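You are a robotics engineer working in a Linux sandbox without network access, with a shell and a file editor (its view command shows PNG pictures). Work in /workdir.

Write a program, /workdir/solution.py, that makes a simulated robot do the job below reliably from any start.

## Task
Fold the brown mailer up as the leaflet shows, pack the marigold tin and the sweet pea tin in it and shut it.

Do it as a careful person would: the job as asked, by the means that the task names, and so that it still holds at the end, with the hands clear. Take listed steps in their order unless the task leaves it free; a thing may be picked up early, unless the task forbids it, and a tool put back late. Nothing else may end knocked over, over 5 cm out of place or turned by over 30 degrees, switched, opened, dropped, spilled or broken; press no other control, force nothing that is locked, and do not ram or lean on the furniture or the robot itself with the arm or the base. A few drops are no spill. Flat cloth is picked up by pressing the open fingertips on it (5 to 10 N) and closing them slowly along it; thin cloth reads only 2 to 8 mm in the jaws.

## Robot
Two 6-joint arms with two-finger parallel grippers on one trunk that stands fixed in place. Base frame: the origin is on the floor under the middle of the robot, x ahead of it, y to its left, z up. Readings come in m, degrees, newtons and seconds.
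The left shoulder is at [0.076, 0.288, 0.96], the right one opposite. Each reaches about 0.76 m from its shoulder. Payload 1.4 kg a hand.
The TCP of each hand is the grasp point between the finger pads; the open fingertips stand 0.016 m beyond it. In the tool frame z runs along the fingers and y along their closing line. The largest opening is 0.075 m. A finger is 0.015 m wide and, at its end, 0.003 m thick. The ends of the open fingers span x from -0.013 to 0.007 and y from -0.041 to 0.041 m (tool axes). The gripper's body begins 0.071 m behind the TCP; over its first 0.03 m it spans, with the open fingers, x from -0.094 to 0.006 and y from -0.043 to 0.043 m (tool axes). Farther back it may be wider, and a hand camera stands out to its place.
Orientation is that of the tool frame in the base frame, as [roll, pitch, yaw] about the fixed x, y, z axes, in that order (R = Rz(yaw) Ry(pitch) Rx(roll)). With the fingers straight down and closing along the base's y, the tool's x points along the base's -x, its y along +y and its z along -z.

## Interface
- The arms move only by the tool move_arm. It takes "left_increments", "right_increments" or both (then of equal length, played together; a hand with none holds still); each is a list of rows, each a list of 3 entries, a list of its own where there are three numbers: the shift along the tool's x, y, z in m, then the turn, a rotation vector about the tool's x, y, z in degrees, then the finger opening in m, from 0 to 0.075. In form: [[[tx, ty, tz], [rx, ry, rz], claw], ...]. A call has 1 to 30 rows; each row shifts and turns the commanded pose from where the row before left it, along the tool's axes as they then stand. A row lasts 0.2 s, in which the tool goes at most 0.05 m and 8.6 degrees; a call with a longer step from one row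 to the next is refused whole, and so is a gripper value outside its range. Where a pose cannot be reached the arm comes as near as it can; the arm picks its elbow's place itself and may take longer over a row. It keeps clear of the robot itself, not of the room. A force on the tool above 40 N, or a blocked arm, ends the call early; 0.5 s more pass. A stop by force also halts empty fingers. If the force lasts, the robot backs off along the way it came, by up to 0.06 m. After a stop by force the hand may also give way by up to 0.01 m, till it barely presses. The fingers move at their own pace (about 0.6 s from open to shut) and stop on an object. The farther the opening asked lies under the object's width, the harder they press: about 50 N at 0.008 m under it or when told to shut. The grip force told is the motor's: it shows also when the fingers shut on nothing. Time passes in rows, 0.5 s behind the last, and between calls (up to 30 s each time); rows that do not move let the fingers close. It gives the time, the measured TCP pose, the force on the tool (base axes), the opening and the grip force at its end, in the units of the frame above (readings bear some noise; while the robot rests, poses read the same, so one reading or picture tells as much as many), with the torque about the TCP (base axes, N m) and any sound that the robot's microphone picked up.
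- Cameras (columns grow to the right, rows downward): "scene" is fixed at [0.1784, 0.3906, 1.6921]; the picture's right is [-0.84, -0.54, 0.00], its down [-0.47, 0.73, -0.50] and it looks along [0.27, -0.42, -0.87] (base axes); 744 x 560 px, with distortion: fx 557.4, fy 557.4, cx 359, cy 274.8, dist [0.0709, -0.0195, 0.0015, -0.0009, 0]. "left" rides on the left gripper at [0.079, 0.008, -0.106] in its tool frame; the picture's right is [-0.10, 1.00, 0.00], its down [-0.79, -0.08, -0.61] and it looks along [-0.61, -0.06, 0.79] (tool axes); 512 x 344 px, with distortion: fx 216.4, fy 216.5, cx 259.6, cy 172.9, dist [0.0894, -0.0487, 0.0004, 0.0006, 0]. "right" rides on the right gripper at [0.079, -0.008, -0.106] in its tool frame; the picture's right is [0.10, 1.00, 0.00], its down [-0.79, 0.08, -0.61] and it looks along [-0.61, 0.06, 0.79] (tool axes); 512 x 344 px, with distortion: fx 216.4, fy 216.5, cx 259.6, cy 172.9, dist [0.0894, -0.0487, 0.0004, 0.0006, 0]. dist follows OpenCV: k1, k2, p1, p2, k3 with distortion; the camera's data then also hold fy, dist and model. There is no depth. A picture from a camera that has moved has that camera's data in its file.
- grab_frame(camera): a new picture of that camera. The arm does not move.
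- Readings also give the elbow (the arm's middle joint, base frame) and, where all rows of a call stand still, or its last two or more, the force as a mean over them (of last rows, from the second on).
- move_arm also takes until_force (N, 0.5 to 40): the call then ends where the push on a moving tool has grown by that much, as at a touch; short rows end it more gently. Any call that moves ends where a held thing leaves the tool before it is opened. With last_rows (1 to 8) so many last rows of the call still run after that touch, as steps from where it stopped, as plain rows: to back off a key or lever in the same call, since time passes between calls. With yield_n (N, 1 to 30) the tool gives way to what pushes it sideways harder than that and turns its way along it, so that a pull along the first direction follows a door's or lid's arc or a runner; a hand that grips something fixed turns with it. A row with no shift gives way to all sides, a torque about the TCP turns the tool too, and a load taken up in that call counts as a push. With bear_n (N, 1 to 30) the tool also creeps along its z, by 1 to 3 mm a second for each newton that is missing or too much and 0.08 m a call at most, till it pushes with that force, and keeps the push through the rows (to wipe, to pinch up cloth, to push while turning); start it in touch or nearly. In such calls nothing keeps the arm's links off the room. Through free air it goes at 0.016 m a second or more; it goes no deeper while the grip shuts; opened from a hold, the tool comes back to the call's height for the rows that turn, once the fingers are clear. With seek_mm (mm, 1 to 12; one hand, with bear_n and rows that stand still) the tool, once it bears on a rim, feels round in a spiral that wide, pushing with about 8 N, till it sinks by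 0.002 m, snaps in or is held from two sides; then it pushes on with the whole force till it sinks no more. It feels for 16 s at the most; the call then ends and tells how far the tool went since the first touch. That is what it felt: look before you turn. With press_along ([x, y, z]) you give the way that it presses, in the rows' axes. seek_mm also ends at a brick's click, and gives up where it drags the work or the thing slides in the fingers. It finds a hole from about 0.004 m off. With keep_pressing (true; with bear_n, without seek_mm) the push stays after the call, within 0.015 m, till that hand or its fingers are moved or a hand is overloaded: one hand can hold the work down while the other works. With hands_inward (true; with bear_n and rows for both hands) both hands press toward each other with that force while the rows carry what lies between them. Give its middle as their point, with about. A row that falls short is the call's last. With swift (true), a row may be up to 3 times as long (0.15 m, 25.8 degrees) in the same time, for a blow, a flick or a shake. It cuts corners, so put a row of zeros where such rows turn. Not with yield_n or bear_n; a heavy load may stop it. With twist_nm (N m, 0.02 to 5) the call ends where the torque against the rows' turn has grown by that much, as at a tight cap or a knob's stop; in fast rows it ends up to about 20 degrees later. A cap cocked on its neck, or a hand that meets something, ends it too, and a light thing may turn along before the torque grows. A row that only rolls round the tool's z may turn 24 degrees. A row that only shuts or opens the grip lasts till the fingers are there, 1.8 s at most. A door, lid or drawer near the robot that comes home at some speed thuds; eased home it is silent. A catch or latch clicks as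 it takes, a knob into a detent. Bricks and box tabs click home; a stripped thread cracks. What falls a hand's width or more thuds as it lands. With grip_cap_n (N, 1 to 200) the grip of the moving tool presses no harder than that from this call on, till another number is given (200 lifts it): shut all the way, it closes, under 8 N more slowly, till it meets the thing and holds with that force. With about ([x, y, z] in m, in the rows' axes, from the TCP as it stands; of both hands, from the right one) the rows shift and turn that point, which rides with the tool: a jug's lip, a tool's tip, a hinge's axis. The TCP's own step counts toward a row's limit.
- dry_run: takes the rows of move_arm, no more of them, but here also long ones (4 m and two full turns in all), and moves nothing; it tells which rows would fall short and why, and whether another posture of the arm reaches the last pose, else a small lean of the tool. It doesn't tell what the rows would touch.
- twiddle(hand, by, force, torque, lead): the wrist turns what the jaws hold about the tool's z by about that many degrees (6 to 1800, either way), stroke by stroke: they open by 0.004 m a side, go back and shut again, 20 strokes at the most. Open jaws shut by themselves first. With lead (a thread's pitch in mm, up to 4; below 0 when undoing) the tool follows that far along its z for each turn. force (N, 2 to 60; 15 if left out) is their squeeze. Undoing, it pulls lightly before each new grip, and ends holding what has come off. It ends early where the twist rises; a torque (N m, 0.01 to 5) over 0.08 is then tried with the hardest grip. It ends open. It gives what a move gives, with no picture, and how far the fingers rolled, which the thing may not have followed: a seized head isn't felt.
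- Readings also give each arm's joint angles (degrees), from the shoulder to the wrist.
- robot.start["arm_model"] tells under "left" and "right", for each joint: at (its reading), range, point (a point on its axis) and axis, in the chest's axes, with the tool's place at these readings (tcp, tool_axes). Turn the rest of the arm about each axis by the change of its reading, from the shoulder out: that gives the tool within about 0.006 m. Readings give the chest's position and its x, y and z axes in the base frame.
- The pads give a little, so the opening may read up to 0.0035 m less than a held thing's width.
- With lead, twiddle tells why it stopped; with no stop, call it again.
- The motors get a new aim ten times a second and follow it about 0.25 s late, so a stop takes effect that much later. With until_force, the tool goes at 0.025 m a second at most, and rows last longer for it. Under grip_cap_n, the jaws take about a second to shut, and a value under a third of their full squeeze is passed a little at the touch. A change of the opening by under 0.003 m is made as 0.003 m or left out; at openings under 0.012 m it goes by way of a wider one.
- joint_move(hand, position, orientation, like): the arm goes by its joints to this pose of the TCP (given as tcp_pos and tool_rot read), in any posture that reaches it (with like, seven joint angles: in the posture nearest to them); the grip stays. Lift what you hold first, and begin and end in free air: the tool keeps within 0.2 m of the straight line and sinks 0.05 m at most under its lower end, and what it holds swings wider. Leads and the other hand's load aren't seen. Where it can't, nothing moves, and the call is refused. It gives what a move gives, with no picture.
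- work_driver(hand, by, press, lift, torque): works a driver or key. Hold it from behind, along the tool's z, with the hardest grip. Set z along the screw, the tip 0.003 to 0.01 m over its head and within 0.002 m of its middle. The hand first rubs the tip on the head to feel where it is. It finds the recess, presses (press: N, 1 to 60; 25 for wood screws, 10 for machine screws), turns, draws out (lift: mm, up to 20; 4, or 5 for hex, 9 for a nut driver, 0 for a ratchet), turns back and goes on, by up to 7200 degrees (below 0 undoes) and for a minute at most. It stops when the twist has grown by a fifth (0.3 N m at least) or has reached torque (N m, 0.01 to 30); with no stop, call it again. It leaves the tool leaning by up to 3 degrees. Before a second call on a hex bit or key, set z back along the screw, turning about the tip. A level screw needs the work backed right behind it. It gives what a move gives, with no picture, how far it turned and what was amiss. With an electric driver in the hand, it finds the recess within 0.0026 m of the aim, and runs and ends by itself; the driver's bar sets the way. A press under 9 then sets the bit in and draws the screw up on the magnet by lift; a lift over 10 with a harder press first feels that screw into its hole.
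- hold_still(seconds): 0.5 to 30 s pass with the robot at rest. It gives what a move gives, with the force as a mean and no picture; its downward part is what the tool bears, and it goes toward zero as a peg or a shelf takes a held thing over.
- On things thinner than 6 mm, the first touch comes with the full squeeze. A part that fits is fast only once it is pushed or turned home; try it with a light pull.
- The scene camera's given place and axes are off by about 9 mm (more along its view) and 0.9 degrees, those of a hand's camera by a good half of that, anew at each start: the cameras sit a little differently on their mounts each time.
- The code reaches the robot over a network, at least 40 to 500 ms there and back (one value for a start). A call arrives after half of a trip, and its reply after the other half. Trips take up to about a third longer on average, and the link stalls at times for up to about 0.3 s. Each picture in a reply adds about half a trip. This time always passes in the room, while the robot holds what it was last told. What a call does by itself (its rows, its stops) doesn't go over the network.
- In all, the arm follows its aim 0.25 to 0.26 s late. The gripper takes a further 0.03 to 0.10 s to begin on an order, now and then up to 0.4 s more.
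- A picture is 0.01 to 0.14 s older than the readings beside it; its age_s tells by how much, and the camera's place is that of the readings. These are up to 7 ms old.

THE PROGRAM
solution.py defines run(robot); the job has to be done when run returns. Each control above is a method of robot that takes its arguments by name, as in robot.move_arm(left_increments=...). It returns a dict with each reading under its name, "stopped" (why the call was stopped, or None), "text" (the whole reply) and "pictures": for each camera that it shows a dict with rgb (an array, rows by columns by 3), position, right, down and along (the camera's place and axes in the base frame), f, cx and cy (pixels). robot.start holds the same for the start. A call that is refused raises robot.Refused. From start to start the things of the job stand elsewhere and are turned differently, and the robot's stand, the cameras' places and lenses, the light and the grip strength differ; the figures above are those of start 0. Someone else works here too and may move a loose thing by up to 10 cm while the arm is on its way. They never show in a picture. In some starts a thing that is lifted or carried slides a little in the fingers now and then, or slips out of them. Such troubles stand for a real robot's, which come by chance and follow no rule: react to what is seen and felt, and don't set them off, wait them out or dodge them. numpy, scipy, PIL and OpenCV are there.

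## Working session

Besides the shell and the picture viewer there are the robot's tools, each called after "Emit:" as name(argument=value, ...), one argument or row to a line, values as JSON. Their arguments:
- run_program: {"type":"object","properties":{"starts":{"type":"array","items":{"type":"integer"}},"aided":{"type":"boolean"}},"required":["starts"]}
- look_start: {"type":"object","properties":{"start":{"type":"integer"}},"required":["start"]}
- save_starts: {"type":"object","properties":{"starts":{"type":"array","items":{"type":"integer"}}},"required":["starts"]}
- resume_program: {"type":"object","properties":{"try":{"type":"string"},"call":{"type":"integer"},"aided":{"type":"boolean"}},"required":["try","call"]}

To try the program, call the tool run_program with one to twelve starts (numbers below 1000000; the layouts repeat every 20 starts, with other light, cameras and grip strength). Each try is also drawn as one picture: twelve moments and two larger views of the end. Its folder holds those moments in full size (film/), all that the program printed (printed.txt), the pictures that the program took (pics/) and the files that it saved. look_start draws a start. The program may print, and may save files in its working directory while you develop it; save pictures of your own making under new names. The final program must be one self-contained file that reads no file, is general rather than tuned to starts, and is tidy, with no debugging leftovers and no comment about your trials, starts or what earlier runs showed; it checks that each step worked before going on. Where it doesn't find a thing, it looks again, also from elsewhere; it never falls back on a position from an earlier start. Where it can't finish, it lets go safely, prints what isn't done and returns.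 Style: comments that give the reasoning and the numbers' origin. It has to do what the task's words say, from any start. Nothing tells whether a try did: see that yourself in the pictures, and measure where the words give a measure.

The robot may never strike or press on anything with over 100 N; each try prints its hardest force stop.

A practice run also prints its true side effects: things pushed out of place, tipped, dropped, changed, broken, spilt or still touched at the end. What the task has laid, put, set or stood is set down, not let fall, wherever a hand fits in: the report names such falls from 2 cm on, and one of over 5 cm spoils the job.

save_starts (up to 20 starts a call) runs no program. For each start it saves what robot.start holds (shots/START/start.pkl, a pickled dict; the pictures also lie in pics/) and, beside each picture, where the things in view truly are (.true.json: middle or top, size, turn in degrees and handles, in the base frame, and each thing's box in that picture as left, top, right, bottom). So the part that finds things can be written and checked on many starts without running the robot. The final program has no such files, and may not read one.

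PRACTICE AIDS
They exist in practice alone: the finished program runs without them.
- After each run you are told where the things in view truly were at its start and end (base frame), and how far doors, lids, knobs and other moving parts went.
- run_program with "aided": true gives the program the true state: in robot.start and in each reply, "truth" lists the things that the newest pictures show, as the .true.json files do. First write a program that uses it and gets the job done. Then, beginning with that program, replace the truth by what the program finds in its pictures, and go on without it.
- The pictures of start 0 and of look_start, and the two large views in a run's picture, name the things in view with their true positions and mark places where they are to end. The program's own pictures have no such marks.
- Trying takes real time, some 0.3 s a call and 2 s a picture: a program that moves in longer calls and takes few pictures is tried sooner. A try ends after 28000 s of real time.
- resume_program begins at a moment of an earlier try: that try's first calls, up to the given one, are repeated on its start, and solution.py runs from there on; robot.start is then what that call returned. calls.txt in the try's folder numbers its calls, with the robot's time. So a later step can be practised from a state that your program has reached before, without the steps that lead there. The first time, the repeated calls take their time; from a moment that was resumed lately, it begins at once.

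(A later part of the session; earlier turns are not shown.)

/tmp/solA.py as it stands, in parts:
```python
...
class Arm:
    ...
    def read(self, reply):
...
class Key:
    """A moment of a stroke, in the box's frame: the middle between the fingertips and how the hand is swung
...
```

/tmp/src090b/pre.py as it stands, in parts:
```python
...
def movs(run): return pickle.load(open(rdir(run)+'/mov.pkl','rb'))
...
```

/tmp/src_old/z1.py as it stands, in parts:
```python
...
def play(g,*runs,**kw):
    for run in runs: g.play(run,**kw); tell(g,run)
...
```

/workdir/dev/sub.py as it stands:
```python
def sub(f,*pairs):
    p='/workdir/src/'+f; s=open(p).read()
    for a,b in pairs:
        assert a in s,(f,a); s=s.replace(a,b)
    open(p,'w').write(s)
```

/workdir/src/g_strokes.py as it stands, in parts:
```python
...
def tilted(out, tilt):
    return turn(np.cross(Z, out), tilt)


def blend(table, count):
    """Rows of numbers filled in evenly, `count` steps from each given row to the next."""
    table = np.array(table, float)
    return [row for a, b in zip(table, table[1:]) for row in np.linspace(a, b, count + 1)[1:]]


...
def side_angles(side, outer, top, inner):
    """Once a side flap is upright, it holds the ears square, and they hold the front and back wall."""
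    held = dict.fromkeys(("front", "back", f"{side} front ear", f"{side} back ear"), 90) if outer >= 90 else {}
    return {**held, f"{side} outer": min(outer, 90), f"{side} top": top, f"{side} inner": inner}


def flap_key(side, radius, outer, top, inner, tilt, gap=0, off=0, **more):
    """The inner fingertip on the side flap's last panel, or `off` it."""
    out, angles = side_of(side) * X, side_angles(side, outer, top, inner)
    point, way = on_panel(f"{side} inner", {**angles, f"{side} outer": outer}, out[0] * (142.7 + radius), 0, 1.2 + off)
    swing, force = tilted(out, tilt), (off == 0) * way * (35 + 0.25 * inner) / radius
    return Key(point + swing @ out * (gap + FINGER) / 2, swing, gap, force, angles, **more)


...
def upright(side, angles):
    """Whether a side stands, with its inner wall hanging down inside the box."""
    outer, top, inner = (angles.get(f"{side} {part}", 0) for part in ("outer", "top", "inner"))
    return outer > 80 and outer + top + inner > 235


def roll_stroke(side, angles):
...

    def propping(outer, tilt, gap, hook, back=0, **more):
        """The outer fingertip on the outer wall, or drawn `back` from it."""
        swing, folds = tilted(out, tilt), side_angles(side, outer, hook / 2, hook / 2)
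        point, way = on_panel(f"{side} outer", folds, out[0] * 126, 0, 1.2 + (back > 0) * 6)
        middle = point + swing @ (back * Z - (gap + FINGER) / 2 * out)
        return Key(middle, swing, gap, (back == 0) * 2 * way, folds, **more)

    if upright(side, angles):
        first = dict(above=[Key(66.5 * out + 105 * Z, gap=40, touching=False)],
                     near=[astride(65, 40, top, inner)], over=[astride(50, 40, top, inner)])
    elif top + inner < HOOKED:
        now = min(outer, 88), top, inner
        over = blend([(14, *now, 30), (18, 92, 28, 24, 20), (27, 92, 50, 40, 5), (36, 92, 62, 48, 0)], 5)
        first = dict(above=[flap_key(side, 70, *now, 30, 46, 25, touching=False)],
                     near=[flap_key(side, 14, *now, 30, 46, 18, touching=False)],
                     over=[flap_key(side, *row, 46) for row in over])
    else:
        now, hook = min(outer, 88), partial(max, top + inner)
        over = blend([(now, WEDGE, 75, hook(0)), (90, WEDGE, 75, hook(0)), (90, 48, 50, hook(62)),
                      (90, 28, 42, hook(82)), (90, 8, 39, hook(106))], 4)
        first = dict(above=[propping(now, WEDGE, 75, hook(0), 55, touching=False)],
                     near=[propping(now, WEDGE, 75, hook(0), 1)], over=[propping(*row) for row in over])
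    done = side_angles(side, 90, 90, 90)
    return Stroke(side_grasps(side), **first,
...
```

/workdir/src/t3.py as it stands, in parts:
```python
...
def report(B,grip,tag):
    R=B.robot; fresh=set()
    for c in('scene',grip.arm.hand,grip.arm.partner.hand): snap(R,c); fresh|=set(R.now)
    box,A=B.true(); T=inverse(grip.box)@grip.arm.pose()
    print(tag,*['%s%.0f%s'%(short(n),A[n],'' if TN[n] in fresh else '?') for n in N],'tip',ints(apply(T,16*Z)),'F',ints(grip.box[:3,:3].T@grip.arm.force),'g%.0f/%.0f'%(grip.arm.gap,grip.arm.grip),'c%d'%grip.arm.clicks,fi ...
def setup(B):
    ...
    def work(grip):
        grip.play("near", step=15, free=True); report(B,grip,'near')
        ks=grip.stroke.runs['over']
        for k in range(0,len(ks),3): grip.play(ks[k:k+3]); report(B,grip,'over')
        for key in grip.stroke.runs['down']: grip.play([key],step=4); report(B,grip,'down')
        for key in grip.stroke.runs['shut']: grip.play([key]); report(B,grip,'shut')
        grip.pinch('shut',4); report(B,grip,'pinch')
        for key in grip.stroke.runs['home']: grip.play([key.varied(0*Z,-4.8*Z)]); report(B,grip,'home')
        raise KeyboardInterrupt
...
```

View /tmp/a.png

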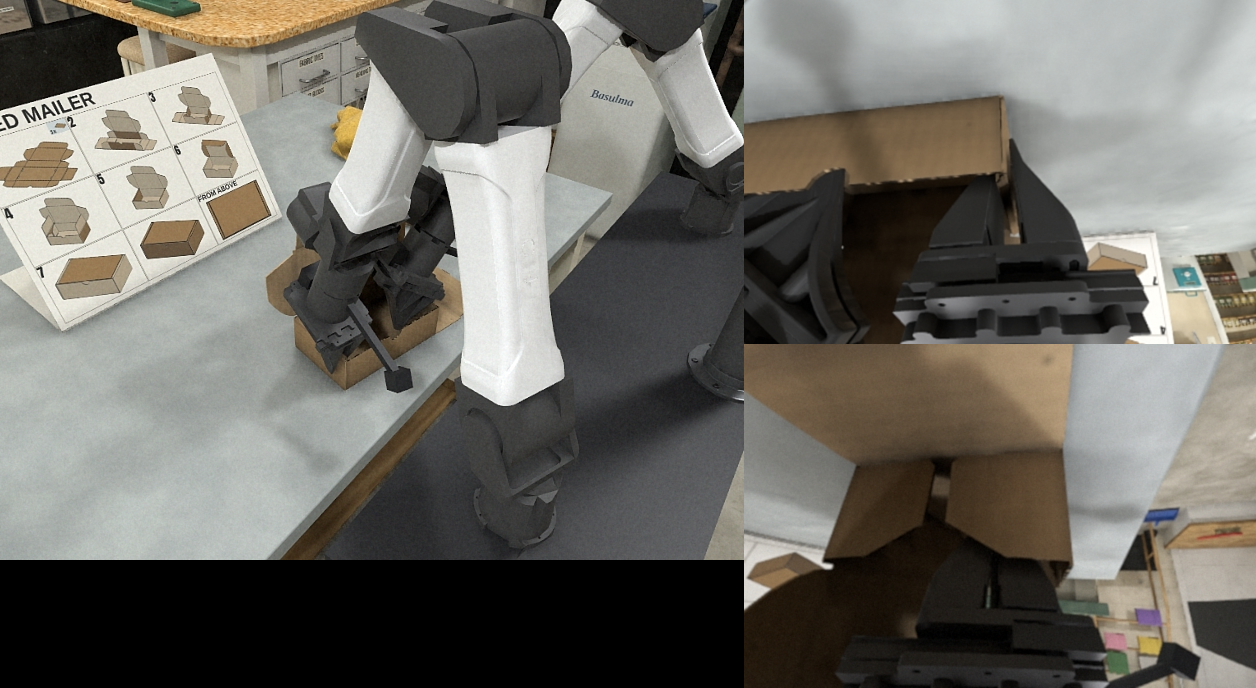

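```bash
cd /workdir; cat src/f_plan.py; sed -n 1,80p src/h_bench.py; grep -n "WEDGE =\|FINGER =\|NOTCH =" src/*.py
```

```text
# ---- Planning strokes ----


class Thing:
    """Something that stands on the table, as a block with rounded corners, whose sides may lean back."""

    def __init__(self, place, half, radius, height, lean=0):
        self.place, self.half, self.radius, self.height, self.lean = place, half, radius, height, lean

    def beside(self, points):
        local = (points[..., :2] - self.place[:2, 3]) @ self.place[:2, :2]
        out = abs(local) - self.half
        return np.linalg.norm(np.maximum(out, 0), axis=-1) + np.minimum(out.max(-1), 0) - self.radius

    def distance(self, points):
        up = points[..., 2] - TABLE
        return np.maximum(self.beside(points) + self.lean * up, up - self.height)


def room_among(things, poses, points):
    """For each pose, how far the points that ride on it stay from all things, up to 40 mm."""
    room, middle = np.full(len(poses), 40.0), (points.min(0) + points.max(0)) / 2
    for thing in things:
        size = np.linalg.norm(points - middle, axis=1).max()
        near = thing.distance(poses[:, :3, :3] @ middle + poses[:, :3, 3]) < size + 40
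        placed_points = points @ poses[near, :3, :3].transpose(0, 2, 1) + poses[near, None, :3, 3]
        room[near] = np.minimum(room[near], thing.distance(placed_points).min(1))
    return room


def arm_room(things, arm, poses, gap):
    """The same for a hand with its wrist and forearm."""
    balls = arm.chain.balls(poses)
    return np.min([room_among(things, poses, hand_points(gap, 3))] +
                  [(thing.distance(balls) - BALLS).min(1) for thing in things], 0)


class Key:
    """A moment of a stroke, in the box's frame: the middle between the fingertips and how the hand is swung
    about it, the opening, the force to exert, the fold angles by then, and whether the tips touch anything.
    A stroke that slides the box also says how far that has `moved` by then."""

    def __init__(self, point, swing=np.eye(3), gap=0, force=(0, 0, 0), angles=None, touching=True, moved=np.eye(4)):
        self.frame, self.gap, self.force = moved @ pose(point, swing), gap, vec(*force)
        self.angles, self.touching, self.moved = angles or {}, bool(touching), moved

    def varied(self, shift, more_force=0):
        key = copy(self)
        key.frame, key.force = pose(shift) @ self.frame, self.force + more_force
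        return key

    def in_the_way(self, points, T):
        """The points that the hand, at pose T, is not meant to touch: not those at its tips or between its jaws."""
        if not self.touching:
            return points
        x, y, z = ((points - T[:3, 3]) @ T[:3, :3]).T
        at_tips = x ** 2 + (abs(y) - self.gap / 2) ** 2 + (z - 16) ** 2 < 17 ** 2
        return points[~(at_tips | (0 < self.gap < 15) & (abs(y) < 11) & (z > -60))]


def grasp(R, shift=(0, 0, 0)):
    """The tool's pose in a key's frame, set so that the lowest corner of the 10 x 5 mm tips is on its level."""
    return pose(shift + (5 * abs(R[2, 0]) + 2.3 * abs(R[2, 1])) * Z - 16 * R[:, 2], R)


def leanings(out, leans, cost=0.15, shifts=((0, 0, 0),)):
    """Grasps that close along `out`, each with its cost: the less it leans, the better."""
    least = min(map(np.linalg.norm, shifts))
    return [(grasp(jaws(out, 0, lean, spin), shift), cost * abs(lean) + 0.03 * (np.linalg.norm(shift) - least))
            for lean in leans for spin in (0, 180) for shift in shifts]


def pointings(tilts, shifts=((0, 0, 0),), cost=0.1):
    """Grasps for shut fingers that only press, and so may come from any side."""
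    return [(grasp(jaws(turn(Z, way) @ X, tilt, 0, spin), shift), cost * tilt + 0.03 * np.linalg.norm(shift))
            for tilt in tilts for way in range(0, 360, 15 if tilt else 45) for spin in range(0, 360 if tilt else 45, 45)
            for shift in shifts]


NO_GO = -99.0


def merit_of(slack, room):
    """Up to 12 degrees of slack in the joints and 12 mm of room count; under 1 and 3 it is not tried."""
    return np.where((slack >= 1) & (room >= 3), np.minimum(slack, 12) + np.minimum(room, 12) - 12, NO_GO)


class Stroke:
    """What a hand does in one go: named runs of keys, and the grasps that might do for them."""

    def __init__(self, grasps, **runs):
        self.grasps, self.costs = np.array([G for G, _ in grasps]), np.array([cost for _, cost in grasps])
        self.runs = runs
        self.keys = [key for run in runs.values() for key in run]
        self.checked = self.keys[:1] + [key for run in runs.values() for key in run[(len(run) - 1) % 3::3]]

    def among(self, angles):
        """Notes where the card stands at each key, given the folds that the stroke leaves alone."""
        cards, rims = ([apply(key.moved, card_points({**angles, **key.angles}, points)) for key in self.checked]
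                       for points in (GRIDS, RIMS))
        self.raised = [points[points[:, 2] > 4] for points in cards]      # what lies flat counts as table
        self.rim = thinned(np.vstack(rims), 8)
        return self

    def reach(self, arm, boxes, bench, usable, keys):
        """The slack and the room among other things, for each place of the box and each usable grasp."""
        slack, room = np.full((2, len(boxes), len(self.grasps)), NO_GO)
        place, which = np.nonzero(np.broadcast_to(usable, slack.shape))
        least, roll = np.full(len(place), 99.0), None
        for key in keys:
            poses = boxes[place] @ key.frame @ self.grasps[which]
            now = arm.slack(poses, boxes[place, :3, :3] @ key.force)
            before, roll = roll, arm.chain.rough(poses)[0][:, 5]
            if before is not None:
                now[abs(roll - before) > 150] = NO_GO       # the roll would jump from one end of its range to the other
            if key.touching and key.frame[2, 3] < 4:
                now[poses[:, 0, 3] < bench.edge + 15 + key.gap / 2] = NO_GO     # there is no table under the tips
            least = np.minimum(least, now)
            place, which, roll, least = (part[least >= 1] for part in (place, which, roll, least))
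        slack[place, which], room[place, which] = least, 40
        for key in self.checked:
            around = arm_room(bench.things.values(), arm, boxes[place] @ key.frame @ self.grasps[which], key.gap)
            room[place, which] = np.minimum(room[place, which], around - 6)     # their places are less sure
            place, which = (part[around >= 9] for part in (place, which))
        return slack, room

    def room(self, G, leeway, arm=None, box=None, busy=()):
        """How far a grasp keeps from table and card, and from `busy`: the card and the arm that the other hand moves.
        Card gives when it is grazed, so it may be allowed some leeway."""
        least, other, busy = 12, busy[2:], list(zip(busy, (leeway, 0)))
        if any(hand_clearance(self.keys[2].frame @ G, 0, points[::8]) + spare < 3 for points, spare in busy):
            return 0        # most grasps fail this quick test already
        for key, own in zip(self.checked, self.raised):
            T = key.frame @ G
            balls, least = arm and arm.balls_in(box, T), min(least, apply(T, HAND_CORNERS[:-1])[:, 2].min())
            for points, spare in [(own, leeway)] + busy * key.touching:
                least = min(least, hand_clearance(T, key.gap, key.in_the_way(points, T)) + spare)
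                if arm:
                    least = min(least, wrist_clearance(balls, points, spare) + spare)
                if least < 3:
                    return least
            if other and key.touching:
                least = min(least, arms_apart((T[None], balls[None]), other))
        return least

    def chart(self, arms, boxes, bench):
        """For each arm, the merit of the best grasp at each of many places of the box."""
        card = np.array([self.room(G, bench.leeway) for G in self.grasps])
        found = [self.reach(arm, boxes, bench, card >= 3, self.checked) for arm in arms]
        return [(merit_of(slack, np.minimum(room, card)) - self.costs).max(1) for slack, room in found]

    def choose(self, arm, box, bench, busy=(), shy=0):
        """The best grasp at one place, with its merit. `shy` is a cost per mm for keeping toward the other arm."""
        (slack,), (room,) = self.reach(arm, box[None], bench, True, self.keys)
        toward = arm.chain.sense * (box @ self.keys[-1].frame @ self.grasps @ vec(0, 0, -120, 1))[:, 1]
        shyness = shy * (toward - toward.min())
        bound, best, chosen = merit_of(slack, room) - self.costs - shyness, NO_GO, (NO_GO, None)
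        for k in np.argsort(-bound):
            if bound[k] <= best + 0.5:
                break
            by_card = self.room(self.grasps[k], bench.leeway, arm, box, busy)
            merit = merit_of(slack[k], min(room[k], by_card)) - self.costs[k]
            if merit - shyness[k] > best:
                best, chosen = merit - shyness[k], (merit, self.grasps[k])
        return chosen

    def swept(self, arm, box, G):
        """All that the card passes through and all that the arm does, as points; then the arm's poses and balls."""
        poses = np.array([key.frame @ G for key in self.checked])
        balls = arm.balls_in(box, poses)
        hand = [arm_points(T, key.gap, own) for key, T, own in zip(self.checked, poses, balls)]
        return thinned(np.vstack(self.raised)), thinned(np.vstack(hand)), poses, balls


class Step:
    """A part of the job that is done with the box in one place: one hand's stroke, while the other may hold.
    If the box cannot be moved afterwards, the place has to suit the step that comes `then` as well."""

    def __init__(self, angles, stroke, hold=None, hands=("left", "right"), then=None):
        self.stroke, self.hold, self.hands, self.then = stroke.among(angles), hold and hold.among(angles), hands, then

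    def chart(self, boxes, bench):
        """A quick rating of many places. The holding hand is only asked to be able to reach the floor."""
        arms, merits = [bench.arms[hand] for hand in self.hands], np.full(len(boxes), NO_GO)
        free = bench.margin(boxes, self.stroke.rim) > 15
        ratings = self.stroke.chart(arms, boxes[free], bench)
        for arm, rating in zip(arms, ratings) if self.hold else ():
            far = np.linalg.norm(boxes[free, :2, 3] - arm.partner.chain.points[0, :2], axis=1)
            rating -= np.interp(far, (480, 620, 680), (0, 6, 99))
        merits[free] = np.max(ratings, 0)
        return np.minimum(merits, self.then.chart(boxes, bench)) if self.then else merits

    def plan(self, box, bench, margin=6):
        """(merit, grip for the stroke, grip for the holding hand) at one place, or None."""
        plans, following = [], self.then.plan(box, bench) if self.then else (np.inf,)
        if not following or bench.margin(box[None], self.stroke.rim)[0] <= margin:
            return None
        for arm in map(bench.arms.get, self.hands):
            tried = None
            for shy in (0, 0.04, 0.2):
                merit, G = self.stroke.choose(arm, box, bench, shy=shy)
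                if G is None or np.array_equal(G, tried):
                    continue
                grip, tried = Grip(bench, arm, self.stroke, G), G
                if not self.hold:
                    plans.append((min(merit, following[0]), grip, None))
                    break
                held, H = self.hold.choose(arm.partner, box, bench, self.stroke.swept(arm, box, G))
                if H is not None:
                    plans.append((min(merit, held + 6), grip, Grip(bench, arm.partner, self.hold, H)))
                if held > 0:
                    break
        return max(plans, key=lambda plan: plan[0], default=None)


# ---- Moving the hands among the things ----


class Grip:
    """A stroke as one arm plays it, with the grasp that was chosen."""

    def __init__(self, bench, arm, stroke, G):
        self.bench, self.arm, self.stroke = bench, arm, stroke
        self.chosen, self.G, self.pinching = G, G @ pose(-arm.extra * Z), False
        self.seen = None        # where the box is for this hand, once its own camera has told

    @property
    def box(self):
        return self.bench.box if self.seen is None else self.seen

    def poses(self, keys):
        return [self.box @ key.frame @ self.G for key in keys]

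    def forces(self, keys):
        return [self.box[:3, :3] @ key.force for key in keys]

    def stations(self, run):
        return zip(self.poses(self.stroke.runs[run]), self.forces(self.stroke.runs[run]))

    def come(self):
        first = self.stroke.keys[0]
        self.bench.travel(self.arm, self.poses([first])[0], 0 if self.pinching else first.gap)

    def play(self, run, gap=None, step=7, swing=5, **options):
        """Plays a run, given by its name or as keys."""
        keys = self.stroke.runs[run] if isinstance(run, str) else run
        gap = 0 if self.pinching else [key.gap for key in keys] if gap is None else gap
        self.arm.move(self.poses(keys), gap, self.forces(keys), step=step, swing=swing, **options)

    def pinch(self, run, force):
        """Shuts the jaws where a run ends. With a cap on their force they take about a second over it."""
        self.pinching = True
        self.play(self.stroke.runs[run][-1:], grip_cap_n=force)
        self.arm.read(self.arm.robot.hold_still(seconds=0.7))

    def take_hold(self):
        self.play("near", step=20, free=True)
        if "shut" in self.stroke.runs:
            self.pinch("shut", 20)
        else:
            self.play("press", step=3)

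    def loosen(self):
        self.pinching = False
        self.play(self.stroke.runs["away"][:1], grip_cap_n=200)

    def let_go(self):
        self.loosen()
        self.play("away", step=10)

    def lag(self, key):
        """By how much the fingertips read as falling short of a key."""
        return (key.frame - inverse(self.box) @ self.arm.pose() @ inverse(self.G))[:3, 3]

    def insist(self, run, beyond):
        """Pushes on along the force, until the fingertips read as being so far beyond a run's last key."""
        key, more = self.stroke.runs[run][-1], 0
        for _ in range(4):
            lag = beyond + self.lag(key) @ unit(key.force)
            if lag < 1 or more > 14:
                break
            more = min(more + lag, 15)
            self.play([key.varied(more * unit(key.force))], step=4)


class Bench:
    """The two arms and what is known of the table; moves the hands about without knocking anything."""

    def __init__(self, robot):
        self.robot = robot
        self.arms = {hand: Arm(robot, hand) for hand in ("left", "right")}
        self.arms["left"].partner, self.arms["right"].partner = self.arms["right"], self.arms["left"]
        self.box, self.angles = None, {}
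src/a_hand.py:19:FINGER = 2.3    # thickness of a fingertip
src/a_hand.py:20:NOTCH = 3.2     # the jaws take no smaller step than 3 mm
src/a_hand.py:21:WEDGE = 55      # the lowest tilt at which the hand's body still clears the table
```

```bash
cd /workdir; cat src/o_run.py; cat src/y_ck.py | head -c 300; echo; cat src/z1.py | head -60
```

```text
# ---- The job ----

# `done` is asked with the degrees that a fold may fall short by; `guesses` are the folds after a success and after
# usual failures; `before` are the folds at its beginning if all goes as expected.
Task = namedtuple("Task", "name done step work guesses before")
SIDES = ("left", "right")
ATTEMPTS = 8


class Job(Folder):
    """Always does the first thing that the pictures show to be still undone."""

    def __init__(self, robot):
        super().__init__(robot)
        self.tasks, self.passed, self.latest = [], set(), None
        self.list_tasks()

    def add(self, name, done, step, work, *guesses):
        before = {name: angle for task in self.tasks for guess in task.guesses[:1] for name, angle in guess.items()}
        self.tasks.append(Task(name, done, step, work, guesses, before))

    def past(self, *limits):
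        """A test for any one of some folds, or of sums of folds, being past its angle."""
        return lambda ease: any(sum(self.angles.get(name, 0) for name in names) > angle - ease
                                for *names, angle in limits)

    def closing(self):
        return bool(self.tried["lower the lid"])

    def till_closing(self, limit):
        """Wings and tuck are squeezed and hidden as the lid comes down, and are no longer judged then."""
        return lambda ease: self.closing() or self.past(limit)(ease)

    def list_tasks(self):
        """In the leaflet's order, after the four free edges have been prised off the table."""
        for name, *roots in (("left inner", "left outer"), ("right inner", "right outer"),
                             ("front", "front"), ("tuck", "back", "lid")):
            self.add(f"prise the {name} flap", self.past((name, 9), (*roots, 25)), partial(prise_step, name),
                     partial(self.prise, name), {name: 12})
        ears = lambda wall: {f"{side} {wall} ear": -38 for side in SIDES}
        wings = {f"{side} wing": 0 for side in SIDES}
        self.add("straighten the lid", lambda ease: self.angles.get("back", 0) > 55 or self.angles.get("lid", 0) < 35,
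                 straighten_step, self.bend_tuck, {"back": 26, "lid": -3, "tuck": 3})
        self.add("raise the back wall", self.past(("back", 83), ("left back ear", 15)),
                 partial(wall_step, "back"), self.raise_wall,
                 {"back": 92, "lid": -7, "tuck": 10, **wings, **ears("back")}, {"back": 16, "lid": 90, "tuck": -10})
        self.add("lean the lid back", lambda ease: self.angles.get("lid", 0) < 8 + ease or self.closing(),
                 lean_step, self.bend_tuck, {"lid": -7})
        self.add("raise the front wall", self.past(("front", 83), ("left front ear", 15)),
                 partial(wall_step, "front"), self.raise_wall, {"front": 95, **ears("front")})
        for side, wall in product(SIDES, ("back", "front")):
            name = f"{side} {wall} ear"
            self.add(f"fold the {name} in", self.past((name, 79), (f"{side} outer", 25)), partial(ear_step, name),
                     self.fold_ear, {name: 85})
        for wall in ("back", "front"):
            self.add(f"square the {wall} wall", lambda ease, wall=wall: self.square(wall), partial(square_step, wall),
                     self.square_wall, {wall: 89})
        for side in SIDES:      # an outer wall only stays up once its inner wall has latched
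            self.add(f"raise the {side} flap",
                     self.past((f"{side} outer", 30), (f"{side} top", f"{side} inner", HOOKED + 8)),
                     partial(flap_step, side), self.raise_flap, side_angles(side, 48, 10, 15))
            self.add(f"roll the {side} flap in", partial(self.rolled, side), partial(roll_step, side),
                     partial(self.roll_flap, side), side_angles(side, 90, 90, 90), side_angles(side, 55, 42, 62))
            self.add(f"press the {side} side home", partial(self.home, side), partial(home_step, side),
                     partial(self.press_home, side), side_angles(side, 90, 90, 90))
        for side in SIDES:
            self.add(f"fold the {side} wing", self.till_closing((f"{side} wing", 92)), partial(wing_step, side),
                     self.fold_wing, {f"{side} wing": 97, "lid": -5})
        self.add("bend the tuck", self.till_closing(("tuck", 42)), tuck_step, self.bend_tuck, {"lid": -23, "tuck": 49})
        for name in TINS:
            self.add(f"pack the {name}", lambda ease, name=name: name in self.packed, partial(self.packing, name),
                     partial(self.pack, name))
        self.add("lower the lid", lambda ease: self.closing() and self.past(("lid", 15))(ease),
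                 lower_step, self.lower_lid, {"lid": 26, "tuck": 50})
        self.add("shut the lid", lambda ease: self.closing() and self.past(("lid", 84))(ease), lid_step, self.shut_lid,
                 {"lid": 90, "tuck": 90, "left wing": 92, "right wing": 92}, {"lid": 50, "tuck": 60})

    def undone(self):
        """Each attempt makes a task 1 degree easier. One that has passed gets 4 more, as folds are seen to about 2."""
        ease = lambda task: len(self.tried[task.name]) + 4 * (task.name in self.passed)
        return [task for task in self.tasks if not task.done(ease(task))]

    def attempt(self, task, later):
        self.latest = task.name
        try:
            grip, holder = self.arrange(task, later)
        finally:
            self.tried[task.name].append(placement(self.box))
        self.begin(grip, holder)
        self.guesses = list(task.guesses)
        task.work(grip)
        if holder:
            holder.let_go()

    def square(self, wall):
        """A side flap only rolls over the ears and latches if their wall stands at 86 degrees; then it holds it."""
        least = 86.5 - len(self.tried[f"square the {wall} wall"])
        return self.angles.get(wall, 0) > least or any(map(self.stands, SIDES))

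    def stands(self, side):
        return upright(side, self.angles) or side in self.clicked and self.angles.get(f"{side} outer", 0) > 80

    def home(self, side, ease):
        """A side is home when its tabs have clicked. Till then it is pressed and rolled by turns, three times over."""
        return f"{side} inner" in self.locked or len(self.tried[f"press the {side} side home"]) >= 3

    def rolled(self, side, ease):
        return self.stands(side) and (self.latest != f"press the {side} side home" or self.home(side, ease))

    def take_stock(self):
        """A side that stands and has clicked is latched. Once both are, they hold front and back square as well."""
        # A hand that holds the box lets go last, unless it bars the other's way.
        for arm in (self.worker, self.worker.partner, self.worker):
            self.withdraw(arm)
        self.inspect()
        for side in SIDES:
            if self.stands(side) and side in self.clicked:
                both = all(f"{other} inner" in self.locked for other in SIDES if other != side)
                self.locked.update({name: 90 for name in side_angles(side, 90, 90, 90) if both or side in name})
        self.angles.update(self.locked)
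        for name in TINS:
            if name not in self.things and name not in self.packed:
                self.seek_tin(name, [self.look("scene")])

    def finish(self):
        self.persist(self.survey)
        while self.undone():
            task, *later = self.undone()
            self.passed.update(earlier.name for earlier in self.tasks[:self.tasks.index(task)])
            if len(self.tried[task.name]) == ATTEMPTS:
                raise Trouble(f"{ATTEMPTS} attempts to {task.name} have failed")
            try:
                self.attempt(task, later)
            except Trouble as trouble:
                print(f"Could not {task.name}: {trouble}.")
            self.persist(self.take_stock)

    def stand_clear(self):
        """Lowers what a hand may still hold till it rests, lets go, and takes both hands away."""
        for arm in self.arms.values():
            if len(arm.load):
                with suppress(Trouble):
                    height = apply(arm.goal(), arm.load)[:, 2].min() - TABLE
                    arm.move(raised(arm.goal(), -height), step=5, until_force=15)
                arm.load = np.zeros((0, 3))
                with suppress(Trouble):
                    arm.move(arm.pose(), 75)
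            self.withdraw(arm)
        for arm in self.arms.values():
            with suppress(Trouble):
                self.park(arm)


def run(robot):
    job = Job(robot)
    try:
        job.finish()
    except (Trouble, robot.Refused) as trouble:
        print(f"Stopped: {trouble}. Not done: {', '.join(task.name for task in job.undone())}.")
    with suppress(robot.Refused):
        job.stand_clear()

CK='eJzNe3lcjN37f8tUWhBlKSH7WkQLwjlK2rRoQwummpqpaaZmaSPqSRFjeWoK2YoetEh2CWfsIU2UUhQqLVpG9ifK7565Z6IQn2+f1+/7vf84c9/nvM913tc51znnOtd9TyQhUcFASnRFcCdzpGlcmxkyHAKREcDkCjMIVJIPC78jE2neXDKBI0/38WGSWFzOUBo7IDBMd7UXnUHSDWBTWRQig0EM43JUVjNIXnQak8Vge7G4CVyOnAjJ5SjQvHFIAtdaKoZrKu3J3cR14E62lraWj+GSlTly3qywQJK


import time, traceback
class W: pass
TN={'front':'front wall','back':'back wall','lid':'lid','tuck':'tuck flap'}
for s_ in('left','right'): TN.update({s_+' outer':s_+' outer wall',s_+' top':s_+' wall top',s_+' inner':s_+' inner wall',s_+' wing':s_+' lid wing',s_+' front ear':s_+' front ear',s_+' back ear':s_+' back ear'})
def short(n): return ''.join(w[0] for w in n.split() if w!='the')
LOG=[]
def say(*a): LOG.append(' '.join(map(str,a)))
def ints(v): return ','.join('%.0f'%x for x in v)
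_agree=agreement
def agreement(*a): W.agree=r=_agree(*a); return r
_choose=Stroke.choose
class Dev(Job):
    HELP=False; ev=[]; K=None; last={}; stop=None; cks=()
    def mock(B): return hasattr(type(B.robot.r),'mock')
    def aided(B): return 'brown mailer' in B.robot.truth
    def true(B): R=B.robot; return B.K@R.box(),{n:R.truth[t]['now'] for n,t in TN.items() if t in R.truth}
    def look(B,camera):
        v=Job.look(B,camera); B.robot.pics[-1].update(camera=v.camera,doubt=B.doubts[camera],cast=v.cast); return v
    def survey(B):
        Job.survey(B)
        if B.mock(): B.edge=B.box[0,3]-125
        B.K=B.box@inverse(B.robot.box()) if B.aided() else None
        say('survey',B.robot.n,ints(placement(B.box)),'edge %.0f'%B.edge,*[short(n)+' '+ints(placement(t.place)) for n,t in B.things.items()],'scene',B.doubts['scene'][0])
    def event(B,kind,f):
        e=dict(kind=kind,box=B.box,angles=dict(B.angles),guesses=list(B.guesses),trail=list(B.trail),locked=dict(B.locked),things=deepcopy(B.things),edge=B.edge,first=len(B.robot.pics),n=B.robot.n,task=B.task); B.ev.append(e); bad=None
        try: f()
        except Trouble as t: bad=t
        e.update(last=len(B.robot.pics),got=(B.box,dict(B.angles)),agree=W.agree,true=B.true() if B.K is not None else None); return e,bad
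    def inspect(B):
        if B.mock():
            M=B.robot.r; M.box=B.box; M.angles.update(B.guesses[0] if B.guesses else {}); B.clicked|=set(SIDES); B.angles={n:np.float64(a) for n,a in {**M.angles,**B.locked}.items()}; B.guesses=[]; B.trail=[]
            return
        e,bad=B.event('inspect',lambda:Job.inspect(B)); o=[]
        if e['true']:
            box,A=e['true']; d=placement(inverse(box)@B.box); err={n:B.angles.get(n,0)-a for n,a in A.items() if TN[n] in B.robot.now}
            for s_ in SIDES:
                if s_+' top' in err and s_+' inner' in err: err[s_+' inner']+=err.pop(s_+' top')
            o=['%s=%.0f'%(short(n),a) for n,a in A.items() if abs(a-B.last.get(n,0))>3 and not B.last.update({n:a})]+['|']+['%s%+.0f'%(short(n),x) for n,x in err.items() if abs(x)>5]
            if abs(d*[1,1,3]).max()>10: o.append('d'+ints(d))
            if B.robot.truth['brown mailer']['tilt']: o.append('TILT%s'%B.robot.truth['brown mailer']['tilt'])
            if B.HELP and not B.mock() and (bad or max(map(abs,err.values()),default=0)>12 or abs(d*[1,1,3]).max()>25):
                o.append('HELP'); B.angles={n:a for n,a in A.items() if n in B.angles}|B.locked; B.guesses=[]; B.trail=[]; bad=None; B.box=box if abs(d*[1,1,3]).max()>12 else B.box
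        else: o=['%s=%.0f'%(short(n),a) for n,a in B.angles.items() if abs(a-B.last.get(n,0))>4 and not B.last.update({n:a})]
        slid=haul(placement(e['box']),placement(B.box))
        say(' ',len(B.ev)-1,'%.2f'%W.agree[0]+'*'*((e['last']-e['first'])//3-1),*o,'slid%.0f'%slid if slid>12 else '')
        if bad: raise bad
    def aim_at_box(B,grip):
        if B.mock(): return
        e,bad=B.event('aim',lambda:Job.aim_at_box(B,grip)); d=haul(placement(e['box']),placement(B.box)); e['seen']=grip.seen
        if W.agree[0]<.5 or d>8: say('  aim',len(B.ev)-1,'%.2f/%.0f'%W.agree,'%.0f'%d)
        if bad and not(B.HELP and e['true'] and haul(placement(e['true'][0]),placement(B.box))<25): raise bad
    def slide_toward(B,goal): say('  to',ints(goal)); Job.slide_toward(B,goal)
    def note_tin(B,name,view,near,span):
        if B.mock() and B.task.startswith('pack') and span==120 and np.allclose(near,B.box[:2,3]): B.packed[name]=vec(72*TINS.index(name)-36,0,0); return
        r=Job.note_tin(B,name,view,near,span)
        if B.task: say('  tin',None if r is None else ints(B.packed.get(name,r)[:2]))
        return r
    def attempt(B,task,later):
```

```bash
cd /workdir; cp -r src /tmp/src093; python3 - <<'E'
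exec(open('/workdir/dev/sub.py').read())
sub('g_strokes.py',
('''    if upright(side, angles):
        first = dict(above=[Key(66.5''','''    def iron(down, off=0):
        """The inner finger's pad lies across the ridge, its tip 10 mm beyond it."""
        swing, folds = tilted(out, 65), side_angles(side, 90, 75, 40)
        tip = 81.5 * out + (54.5 + off) * Z - 10 * swing[:, 2]
        return Key(tip + 21 * swing @ out, swing, 42, -down * (Z + 0.3 * out), folds)

    if upright(side, angles):
        first = dict(above=[Key(66.5'''),
('''        over = blend([(14, *now, 30), (18, 92, 28, 24, 20), (27, 92, 50, 40, 5), (36, 92, 62, 48, 0)], 5)
        first = dict(above=[flap_key(side, 70, *now, 30, 46, 25, touching=False)],
                     near=[flap_key(side, 14, *now, 30, 46, 18, touching=False)],
                     over=[flap_key(side, *row, 46) for row in over])''',
'''        up = blend([(14, *now, 45), (14, 92, 28, 24, 55), (13, 92, 50, 40, 62)], 4)
        over = blend([(14, 92, 70, 35, 65), (24, 92, 70, 38, 30), (36, 92, 68, 46, 0)], 4)
        first = dict(above=[flap_key(side, 70, *now, 45, 46, 25, touching=False)],
                     near=[flap_key(side, 14, *now, 45, 46, 18, touching=False)],
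                     over=[flap_key(side, *row, 46) for row in up] + [iron(3), iron(12), iron(18), iron(24), iron(30), iron(3)]
                     + [flap_key(side, *row, 46) for row in over])'''))
sub('t3.py',("""        for k in range(0,len(ks),3): grip.play(ks[k:k+3]); report(B,grip,'over')""",
"""        for a,b in zip([0,4,8,9,10,11,12,13,14,18],[4,8,9,10,11,12,13,14,18,22]): grip.play(ks[a:b]); report(B,grip,'over%d'%b)"""))
E
python3 ck.py 091_start117 559; ./mk.sh y_ck.py z1.py t3.py
```

```text
/workdir/runs/091_start117
```

Emit:
resume_program(
  try="091_start117",
  call=559,
  aided=true,
)

```text
start 117: the program ran to its end; ended at 1548 s after 84 calls; force stops 0; side effects: wj mailer is still touched; wj mailer left side is still touched; wj mailer left inner is still touched; picture: runs/094_start117/film.png
truly, at the start (base frame, m): brown mailer middle [0.356, 0.076, 0.741], turned -77.0 degrees; marigold tin middle [0.4, -0.254, 0.764], turned -82.0 degrees; brown mailer inside top [0.36, 0.076, 0.742], turned -77.0 degrees; sweet pea tin middle [0.49, -0.235, 0.764], turned -74.0 degrees; brown mailer front wall middle [0.279, 0.058, 0.741], turned to 0.0 degrees (shut 90.0, open 0.0); brown mailer right inner wall middle [0.394, -0.088, 0.741], turned to 0.0 degrees (shut 90.0, open 0.0); brown mailer left front ear middle [0.256, 0.162, 0.741], turned to -0.0 degrees (shut 90.0, open 0.0); brown mailer left outer wall middle [0.331, 0.185, 0.741], turned to -0.0 degrees (shut 90.0, open 0.0); seed tin board middle [0.445, -0.244, 0.745], turned -78.0 degrees; brown mailer right wall top middle [0.388, -0.061, 0.741], turned to 0.0 degrees (shut 90.0, open 0.0); brown mailer back wall middle [0.434, 0.094, 0.741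], turned to -0.0 degrees (shut 90.0, open 0.0); brown mailer left wall top middle [0.324, 0.212, 0.741], turned to 0.0 degrees (shut 90.0, open 0.0); brown mailer right front ear middle [0.304, -0.046, 0.741], turned to -0.0 degrees (shut 90.0, open 0.0); brown mailer left back ear middle [0.408, 0.197, 0.741], turned to 0.0 degrees (shut 90.0, open 0.0); brown mailer right outer wall middle [0.381, -0.034, 0.741], turned to -0.0 degrees (shut 90.0, open 0.0); brown mailer left inner wall middle [0.318, 0.239, 0.741], turned to 0.0 degrees (shut 90.0, open 0.0)
truly, at the end (base frame, m): brown mailer middle [0.367, 0.107, 0.741], turned -101.0 degrees; marigold tin middle [0.4, -0.254, 0.764], turned -82.0 degrees; brown mailer inside top [0.371, 0.106, 0.742], turned -101.0 degrees; brown mailer left front ear middle [0.353, 0.195, 0.766], turned to 89.4 degrees (shut 90.0, open 0.0); brown mailer left inner wall middle [0.382, 0.183, 0.769], turned to 89.3 degrees (shut 90.0, open 0.0); brown mailer left outer wall middle [0.384, 0.191, 0.767], turned to 89.1 degrees (shut 90.0, open 0.0); brown mailer left wall top middle [0.383, 0.189, 0.793], turned to 81.4 degrees (shut 90.0, open 0.0); brown mailer right front ear middle [0.32, 0.029, 0.766], turned to 83.7 degrees (shut 90.0, open 0.0); brown mailer right back ear middle [0.381, 0.017, 0.766], turned to 84.5 degrees (shut 90.0, open 0.0); brown mailer right outer wall middle [0.345, -0.003, 0.741], turned to 0.9 degrees (shut 90.0, open 0.0); brown mailer front wall middle [0.314, 0.117, 0.767], turned to 88.2 degrees (shut 90.0, open 0.0); brown mailer back wall middle [0.42, 0.096, 0.767], turned to 88.1 degrees (shut 90.0, open 0.0); brown mailer right wall top middle [0.34, -0.031, 0.742], turned to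 0.6 degrees (shut 90.0, open 0.0); brown mailer left lid wing middle [0.442, 0.19, 0.847], turned to -0.0 degrees (shut 90.0, open 0.0); brown mailer right inner wall middle [0.334, -0.058, 0.747], turned to 10.2 degrees (shut 90.0, open 0.0); brown mailer right lid wing middle [0.405, 0.001, 0.847], turned to 0.1 degrees (shut 90.0, open 0.0)
truly, parts that move: brown mailer front wall turns from 90 (shut) to 0 (open) degrees: 0 at the start, 0 to 88.3 on the way, 88.2 at the end; brown mailer right inner wall turns from 90 (shut) to 0 (open) degrees: 0 at the start, 0 to 10.2 on the way, 10.2 at the end; brown mailer left front ear turns from 90 (shut) to 0 (open) degrees: -0 at the start, -0 to 91.3 on the way, 89.4 at the end; brown mailer left outer wall turns from 90 (shut) to 0 (open) degrees: -0 at the start, -0 to 90.5 on the way, 89.1 at the end; brown mailer right wall top turns from 90 (shut) to 0 (open) degrees: 0 at the start, 0 to 0.6 on the way, 0.6 at the end; brown mailer back wall turns from 90 (shut) to 0 (open) degrees: -0 at the start, -0 to 88.4 on the way, 88.1 at the end; brown mailer left wall top turns from 90 (shut) to 0 (open) degrees: 0 at the start, 0 to 102.3 on the way, 81.4 at the end; brown mailer right front ear turns from 90 (shut) to 0 (open) degrees: -0 at the start, -0 to 83.7 on the way, 83.7 at the end
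near lo45 lt3 li24 f88 b88 lfe88 lbe88 l-0? tip -168,-21,33 F 1,-2,2 g46/0 c0
over4 lo90 lt22 li49 f88 b88 lfe90 lbe90? l-0? tip -88,-24,45 F -3,-3,3 g46/0 c0
over8 lo90 lt53 li52 f88 b88 lfe90 lbe90? l-0? tip -81,-20,33 F 3,-3,5 g46/0 c0
over9 lo85 lt69 li50 f88 b88 lfe89 lbe90? l-0? tip -83,-20,30 F 1,-2,4 g42/1 c0
over10 lo85 lt83 li38 f88 b88 lfe89 lbe90? l-0? tip -83,-21,26 F -0,-1,12 g43/5 c0
over11 lo86 lt86 li35 f88 b88 lfe89 lbe90? l-0? tip -82,-21,26 F -3,1,16 g44/7 c0
over12 lo87 lt89 li32 f88 b88 lfe89 lbe90? l-0? tip -82,-22,24 F -2,0,23 g44/11 c0
over13 lo87 lt91 li30 f88 b88 lfe89 lbe90? l-0? tip -81,-24,22 F -5,-1,28 g45/14 c0
over14 lo86 lt89 li31 f88 b88 lfe89 lbe90? l-0? tip -83,-20,28 F -2,1,2 g44/8 c0
over18 lo83 lt80 li37 f88 b88 lfe89 lbe90? l-0 tip -81,-22,36 F -0,-1,-1 g46/0 c0
over22 lo83 lt76 li42 f88 b88 lfe89 lbe90? l-0 tip -74,-21,45 F -2,-4,0 g46/0 c0
down lo89 lt82 li43 f88 b88 lfe89 lbe90? l-0? tip -68,-21,34 F -1,1,2 g40/1 c0
down lo89 lt98 li45 f88 b88 lfe89 lbe90? l-0 tip -69,-23,17 F -1,-0,2 g38/0 c0
shut lo90 lt102 li50 f88 b88 lfe91 lbe90? l-0 tip -73,-23,17 F 1,2,-3 g27/1 c0
shut lo90 lt96 li67 f88 b88 lfe90 lbe90? l-0 tip -78,-24,25 F -1,-1,-3 g15/10 c0
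shut lo90 lt82 li87 f88 b88 lfe90 lbe90? l-0 tip -79,-24,29 F -1,-2,-2 g11/35 c0
pinch lo89 lt82 li88 f88 b88 lfe89 lbe90? l-0 tip -80,-24,29 F -0,0,-3 g11/6 c0
home lo89 lt81 li89 f88 b88 lfe89 lbe90? l-0 tip -81,-26,25 F 0,-0,11 g11/7 c0
home lo89 lt81 li89 f88 b88 lfe89 lbe90? l-0 tip -80,-26,20 F -0,-1,13 g12/7 c0
halted 643 calls, cpu 3 again: {'plif': 2} help 0
```

```bash
cd /workdir; cat /tmp/rl.py; cat dev/st.py | head -60; grep -h -o "[0-9]* rt[lr]fi[^0-9]*\|[0-9]* pt[lr]sh\|[0-9]* r[lr]fi\|[0-9]* p[lr]sh" runs/091_start101/story.txt
```

```text
exec(open('/workdir/dev/st.py').read())
def show(run,n0,n1):
    M=movs(run); E=events(run); s=int(run.split('start')[1])%20; S=pickle.load(open(rdir(run)+'/states.pkl','rb'))
    B=job_at(run,max(n for n in S if n<=n0),s)
    aims=[e for e in E if e['kind']=='aim' and n0<=e['n']<n1]; w=aims[-1]; box=w['seen'] if w.get('seen') is not None else w['got'][0]
    print(run,'box',ints(placement(box)),{short(k):round(v) for k,v in w['got'][1].items()})
    for m in M:
        if w['n']<m['n']<=n1:
            h=(m['hand'] or [h])[0]; a=B.arms[h]; a.read(m['r']); T=inverse(box)@a.pose()
            print(' ',m['n'],h[0],m['name'][:4],m['kw'].get('grip_cap_n',''),ints(apply(T,(0,0,16+a.extra))),'F',ints(box[:3,:3].T@a.force),'gap %.1f grip %.0f'%(a.gap,a.grip),m['r'].get('heard') or '',(m['r']['stopped'] or '')[:50])
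            if apply(T,(0,0,16))[2]>70 and m['n']>w['n']+6: break
import sys
for a in sys.argv[1:]:
    r,n0,n1=a.split(':'); show('091_start'+r,int(n0),int(n1))
exec(open('/workdir/dev/vis.py').read())
def job_at(path,n,s=17):
    S=pickle.load(open((path if path[0]=='/' else rdir(path))+'/states.pkl','rb')); ck=pickle.loads(S[n]); B=Job(Fake(s))
    for h,d in ck['arms'].items(): a=B.arms[h]; a.chain.__dict__.update(d.pop('chain')); a.__dict__.update(d)
    B.__dict__.update(ck['obj']); B.things={n:thing(t) for n,t in B.things.items()}; return B
def thing(d): t=Thing.__new__(Thing); t.__dict__.update(d); return t
def events(run): return pickle.load(open(rdir(run)+'/ev.pkl','rb'))
ints=lambda v:','.join('%.0f'%x for x in v)
def ev_views(run,k,_c={}):
    if run not in _c: _c[run]=(load(run),events(run))
    L,E=_c[run]; e=E[k]; s=int(run.split('start')[1])%20; A={h:Arm(Fake(s),h) for h in('left','right')}; V=[]
    things=[thing(t) for t in e['things'].values()]
    for l in L[e['first']:e['last']]:
        v=mkview(l,A,l.get('cast'),l.get('doubt')); v.name=l['cam']
        v.discount(lambda spots: np.all([spots[:,0]>e['edge'],np.linalg.norm(spots[:,:2]-(350,100),axis=1)<650]+[t.beside(spots)>12 for t in things],0)); V.append(v)
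    return e,V
def save(im,p='/tmp/a.png'): cv2.imwrite(p,np.ascontiguousarray(im[...,::-1]))
832 rlfi
985 rrfi
```

```bash
cd /workdir; cat > /tmp/rolls.py <<'E'
exec(open('/workdir/dev/st.py').read())
import re,glob,sys
for d in sorted(glob.glob('runs/091_*')+glob.glob('runs/090_*')):
    run=d.split('/')[1]; st=open(d+'/story.txt').read(); M=movs(run)
    marks=[(int(a),b) for a,b in re.findall(r'(?:^|\n|\s)(\d+) ([a-z]{3,5})\b',st)]
    out=[]
    for (n0,t),(n1,_) in zip(marks,marks[1:]):
        if t in('rlfi','rrfi','plsh','prsh'):
            o=[]
            ms=[m for m in M if n0<m['n']<=n1]
            for k,m in enumerate(ms):
                h=m['hand'][0] if m['hand'] else None
                if m['kw'].get('grip_cap_n')==4 and k>1:
                    p=ms[k-1]; h=p['hand'][0]; o.append('g%.0f/%.0f%s'%(1000*p['r'][h+'_opening'],p['r'][h+'_grasp_force'],'C' if p['r'].get('heard') else ''))
                    for q in ms[k:k+5]: o.append('%.0f%s'%(1000*q['r'][h+'_opening'],'C' if q['r'].get('heard') else ''))
                    break
            out.append(t[:2]+':'+','.join(o)+('*' if any('lick' in str(m['r'].get('heard')) for m in ms) else ''))
    print(run[-3:],*out[:6])
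E
python3 /tmp/rolls.py
```

```text
t80 rl:g7/1,6,6,7C,7,30* rr:g8/0,6,6,7C,7,31*
t81 rl:g7/1,6,6,7C,6,30* rr:g7/1,6,6,6,6C,6*
t82 rl:g7/1,6,6,6C,6,31* rr:g7/0,6,6,6C,6,30*
t83 rl:g6/34,7,7,7,7C,7* rr:g7/0,6,6,6,7C,6*
t84 rl:g7/1,6,6,6C,6,31* rr:g8/1,6,6,6C,6,30*
t85 rl:g8/0,6,6,7C,6,31* rr:g6/6,6,6,6,6C,6*
t86 rl:g8/0,6,6,6C,6,30* rr:g7/0,6,6,6C,6,30*
t87 rl:g6/36,6,6,6C,6,30* rr:g6/2,6,6,6,6C,6*
t90 rl:g6/33,6,6,7C,7,31* rr:g6/22,6,6,6,7C,7*
t93 rl:g6/26,6,6,7,7,7 pl:* rr: rr:g7/2,6,6,6C,6,30*
t96
t97 rl:g7/1,6,6,6,6,6 rl:g6/18,6,6,6,6,6 rl:g7/1,6,6,6,6,6 rl:g7/2,6,6,6,6,6 rl:g6/23,6,6,6,6,6 rl:g7/1,6,6,6,7,7
101 rl:g7/2,6,6,6,7C,6* rr:g6/31,6,6,6,7C,7*
102 rl:g7/1,6,6,6C,6,30* rr:g7/1,6,6,6C,6,30*
108 rl:g7/6,7,7,7,7,7 rl:g7/1,6,6,6,6,6 rl:g7/1,6,6,6,6,6 rl:g7/3,6,6,6,6,6 rl:g6/34,6,6,6,6,6 rl:g6/3,6,6,6,6,6
109 rl:g7/2,6,6,6C,6,30* rr:g7/2,6,6,6,6C,6*
111 rl:g8/5,8,8,7,8C,7* rr:g8/0,6,6,7C,6,30*
112 rl:g8/0,6,6,7C,6,30* rr:g8/0,6,6,6C,6,30*
114
115 rl:g8/0,6,6,6,6C,6* rr:g7/0,6,6,6C,6,30*
116 rl:g6/20,6,6,6,6C,6* rr:g6/32,6,6,6,6C,6*
117 rl:g7/4,7,7,7,7,7 rl:g7/5,6,6,6,7,6 rl:g5/32,6,6,6,6,6 rl:g7/2,6,6,6,6,6 rl:g7/3,6,6,6,6,6 rl:g6/32,6,6,6,6,6
118 rl:g7/2,7,7,6,7C,6* rr:g6/1,6,6,6C,6,30*
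119 rl:g7/1,6,6,6,7C,6* rr:g7/1,6,6,7,7C,7*
```

```bash
cd /workdir; cp /tmp/src093/g_strokes.py src/g_strokes.py; grep -n -A8 "elif top + inner < HOOKED" /tmp/src090b/g_strokes.py; grep -n -A16 "def roll_flap" /tmp/src089/n_job.py;  grep -n "home=" /tmp/src089/g_strokes.py; grep -n -B1 -A4 "elif top + inner < HOOKED" runs/091_start101/solution.py
```

```text
201:    elif top + inner < HOOKED:
202-        now = min(outer, 88), top, inner
203-        over = blend([(27, *now, 30), (27, 92, 28, 24, 20), (27, 92, 48, 42, 5), (28, 92, 58, 52, 0)], 5)
204-        first = dict(above=[flap_key(side, 70, *now, 30, 46, 25, touching=False)],
205-                     near=[flap_key(side, 27, *now, 30, 46, 18, touching=False)], over=[flap_key(side, *row, 46) for row in over])
206-    else:
207-        now, hook = min(outer, 88), partial(max, top + inner)
208-        over = blend([(now, WEDGE, 75, hook(0)), (90, WEDGE, 75, hook(0)), (90, 48, 50, hook(62)), (90, 28, 42, hook(82)),
209-                      (90, 8, 39, hook(106))], 4)
74:    def roll_flap(self, side, grip):
75-        grip.play("near", step=15, free=True)
76-        grip.play("over")
77-        grip.play("down", step=4)
78-        with self.listening(side, grip.arm) as clicked:
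79-            grip.play("shut")
80-            grip.pinch("shut", 4)
81-            for key in grip.stroke.runs["home"]:
82-                if not clicked():
83-                    grip.play([key])
84-            grip.play(grip.stroke.runs["away"][:1])
85-            grip.let_go()
86-
87-    def press_home(self, side, grip):
88-        grip.play("near", step=15, free=True)
89-        grip.arm.settle()
90-        with self.listening(side, grip.arm):
206:                  home=[astride(h, 6.5, 90, 90, down) for h, down in ((25, 10), (21, 14))],
1561-                     near=[astride(65, 40, top, inner)], over=[astride(50, 40, top, inner)])
1562:    elif top + inner < HOOKED:
1563-        now = min(outer, 88), top, inner
1564-        over = blend([(27, *now, 30), (27, 92, 28, 24, 20), (27, 92, 48, 42, 5), (28, 92, 58, 52, 0)], 5)
1565-        first = dict(above=[flap_key(side, 70, *now, 30, 46, 25, touching=False)],
1566-                     near=[flap_key(side, 27, *now, 30, 46, 18, touching=False)],
```

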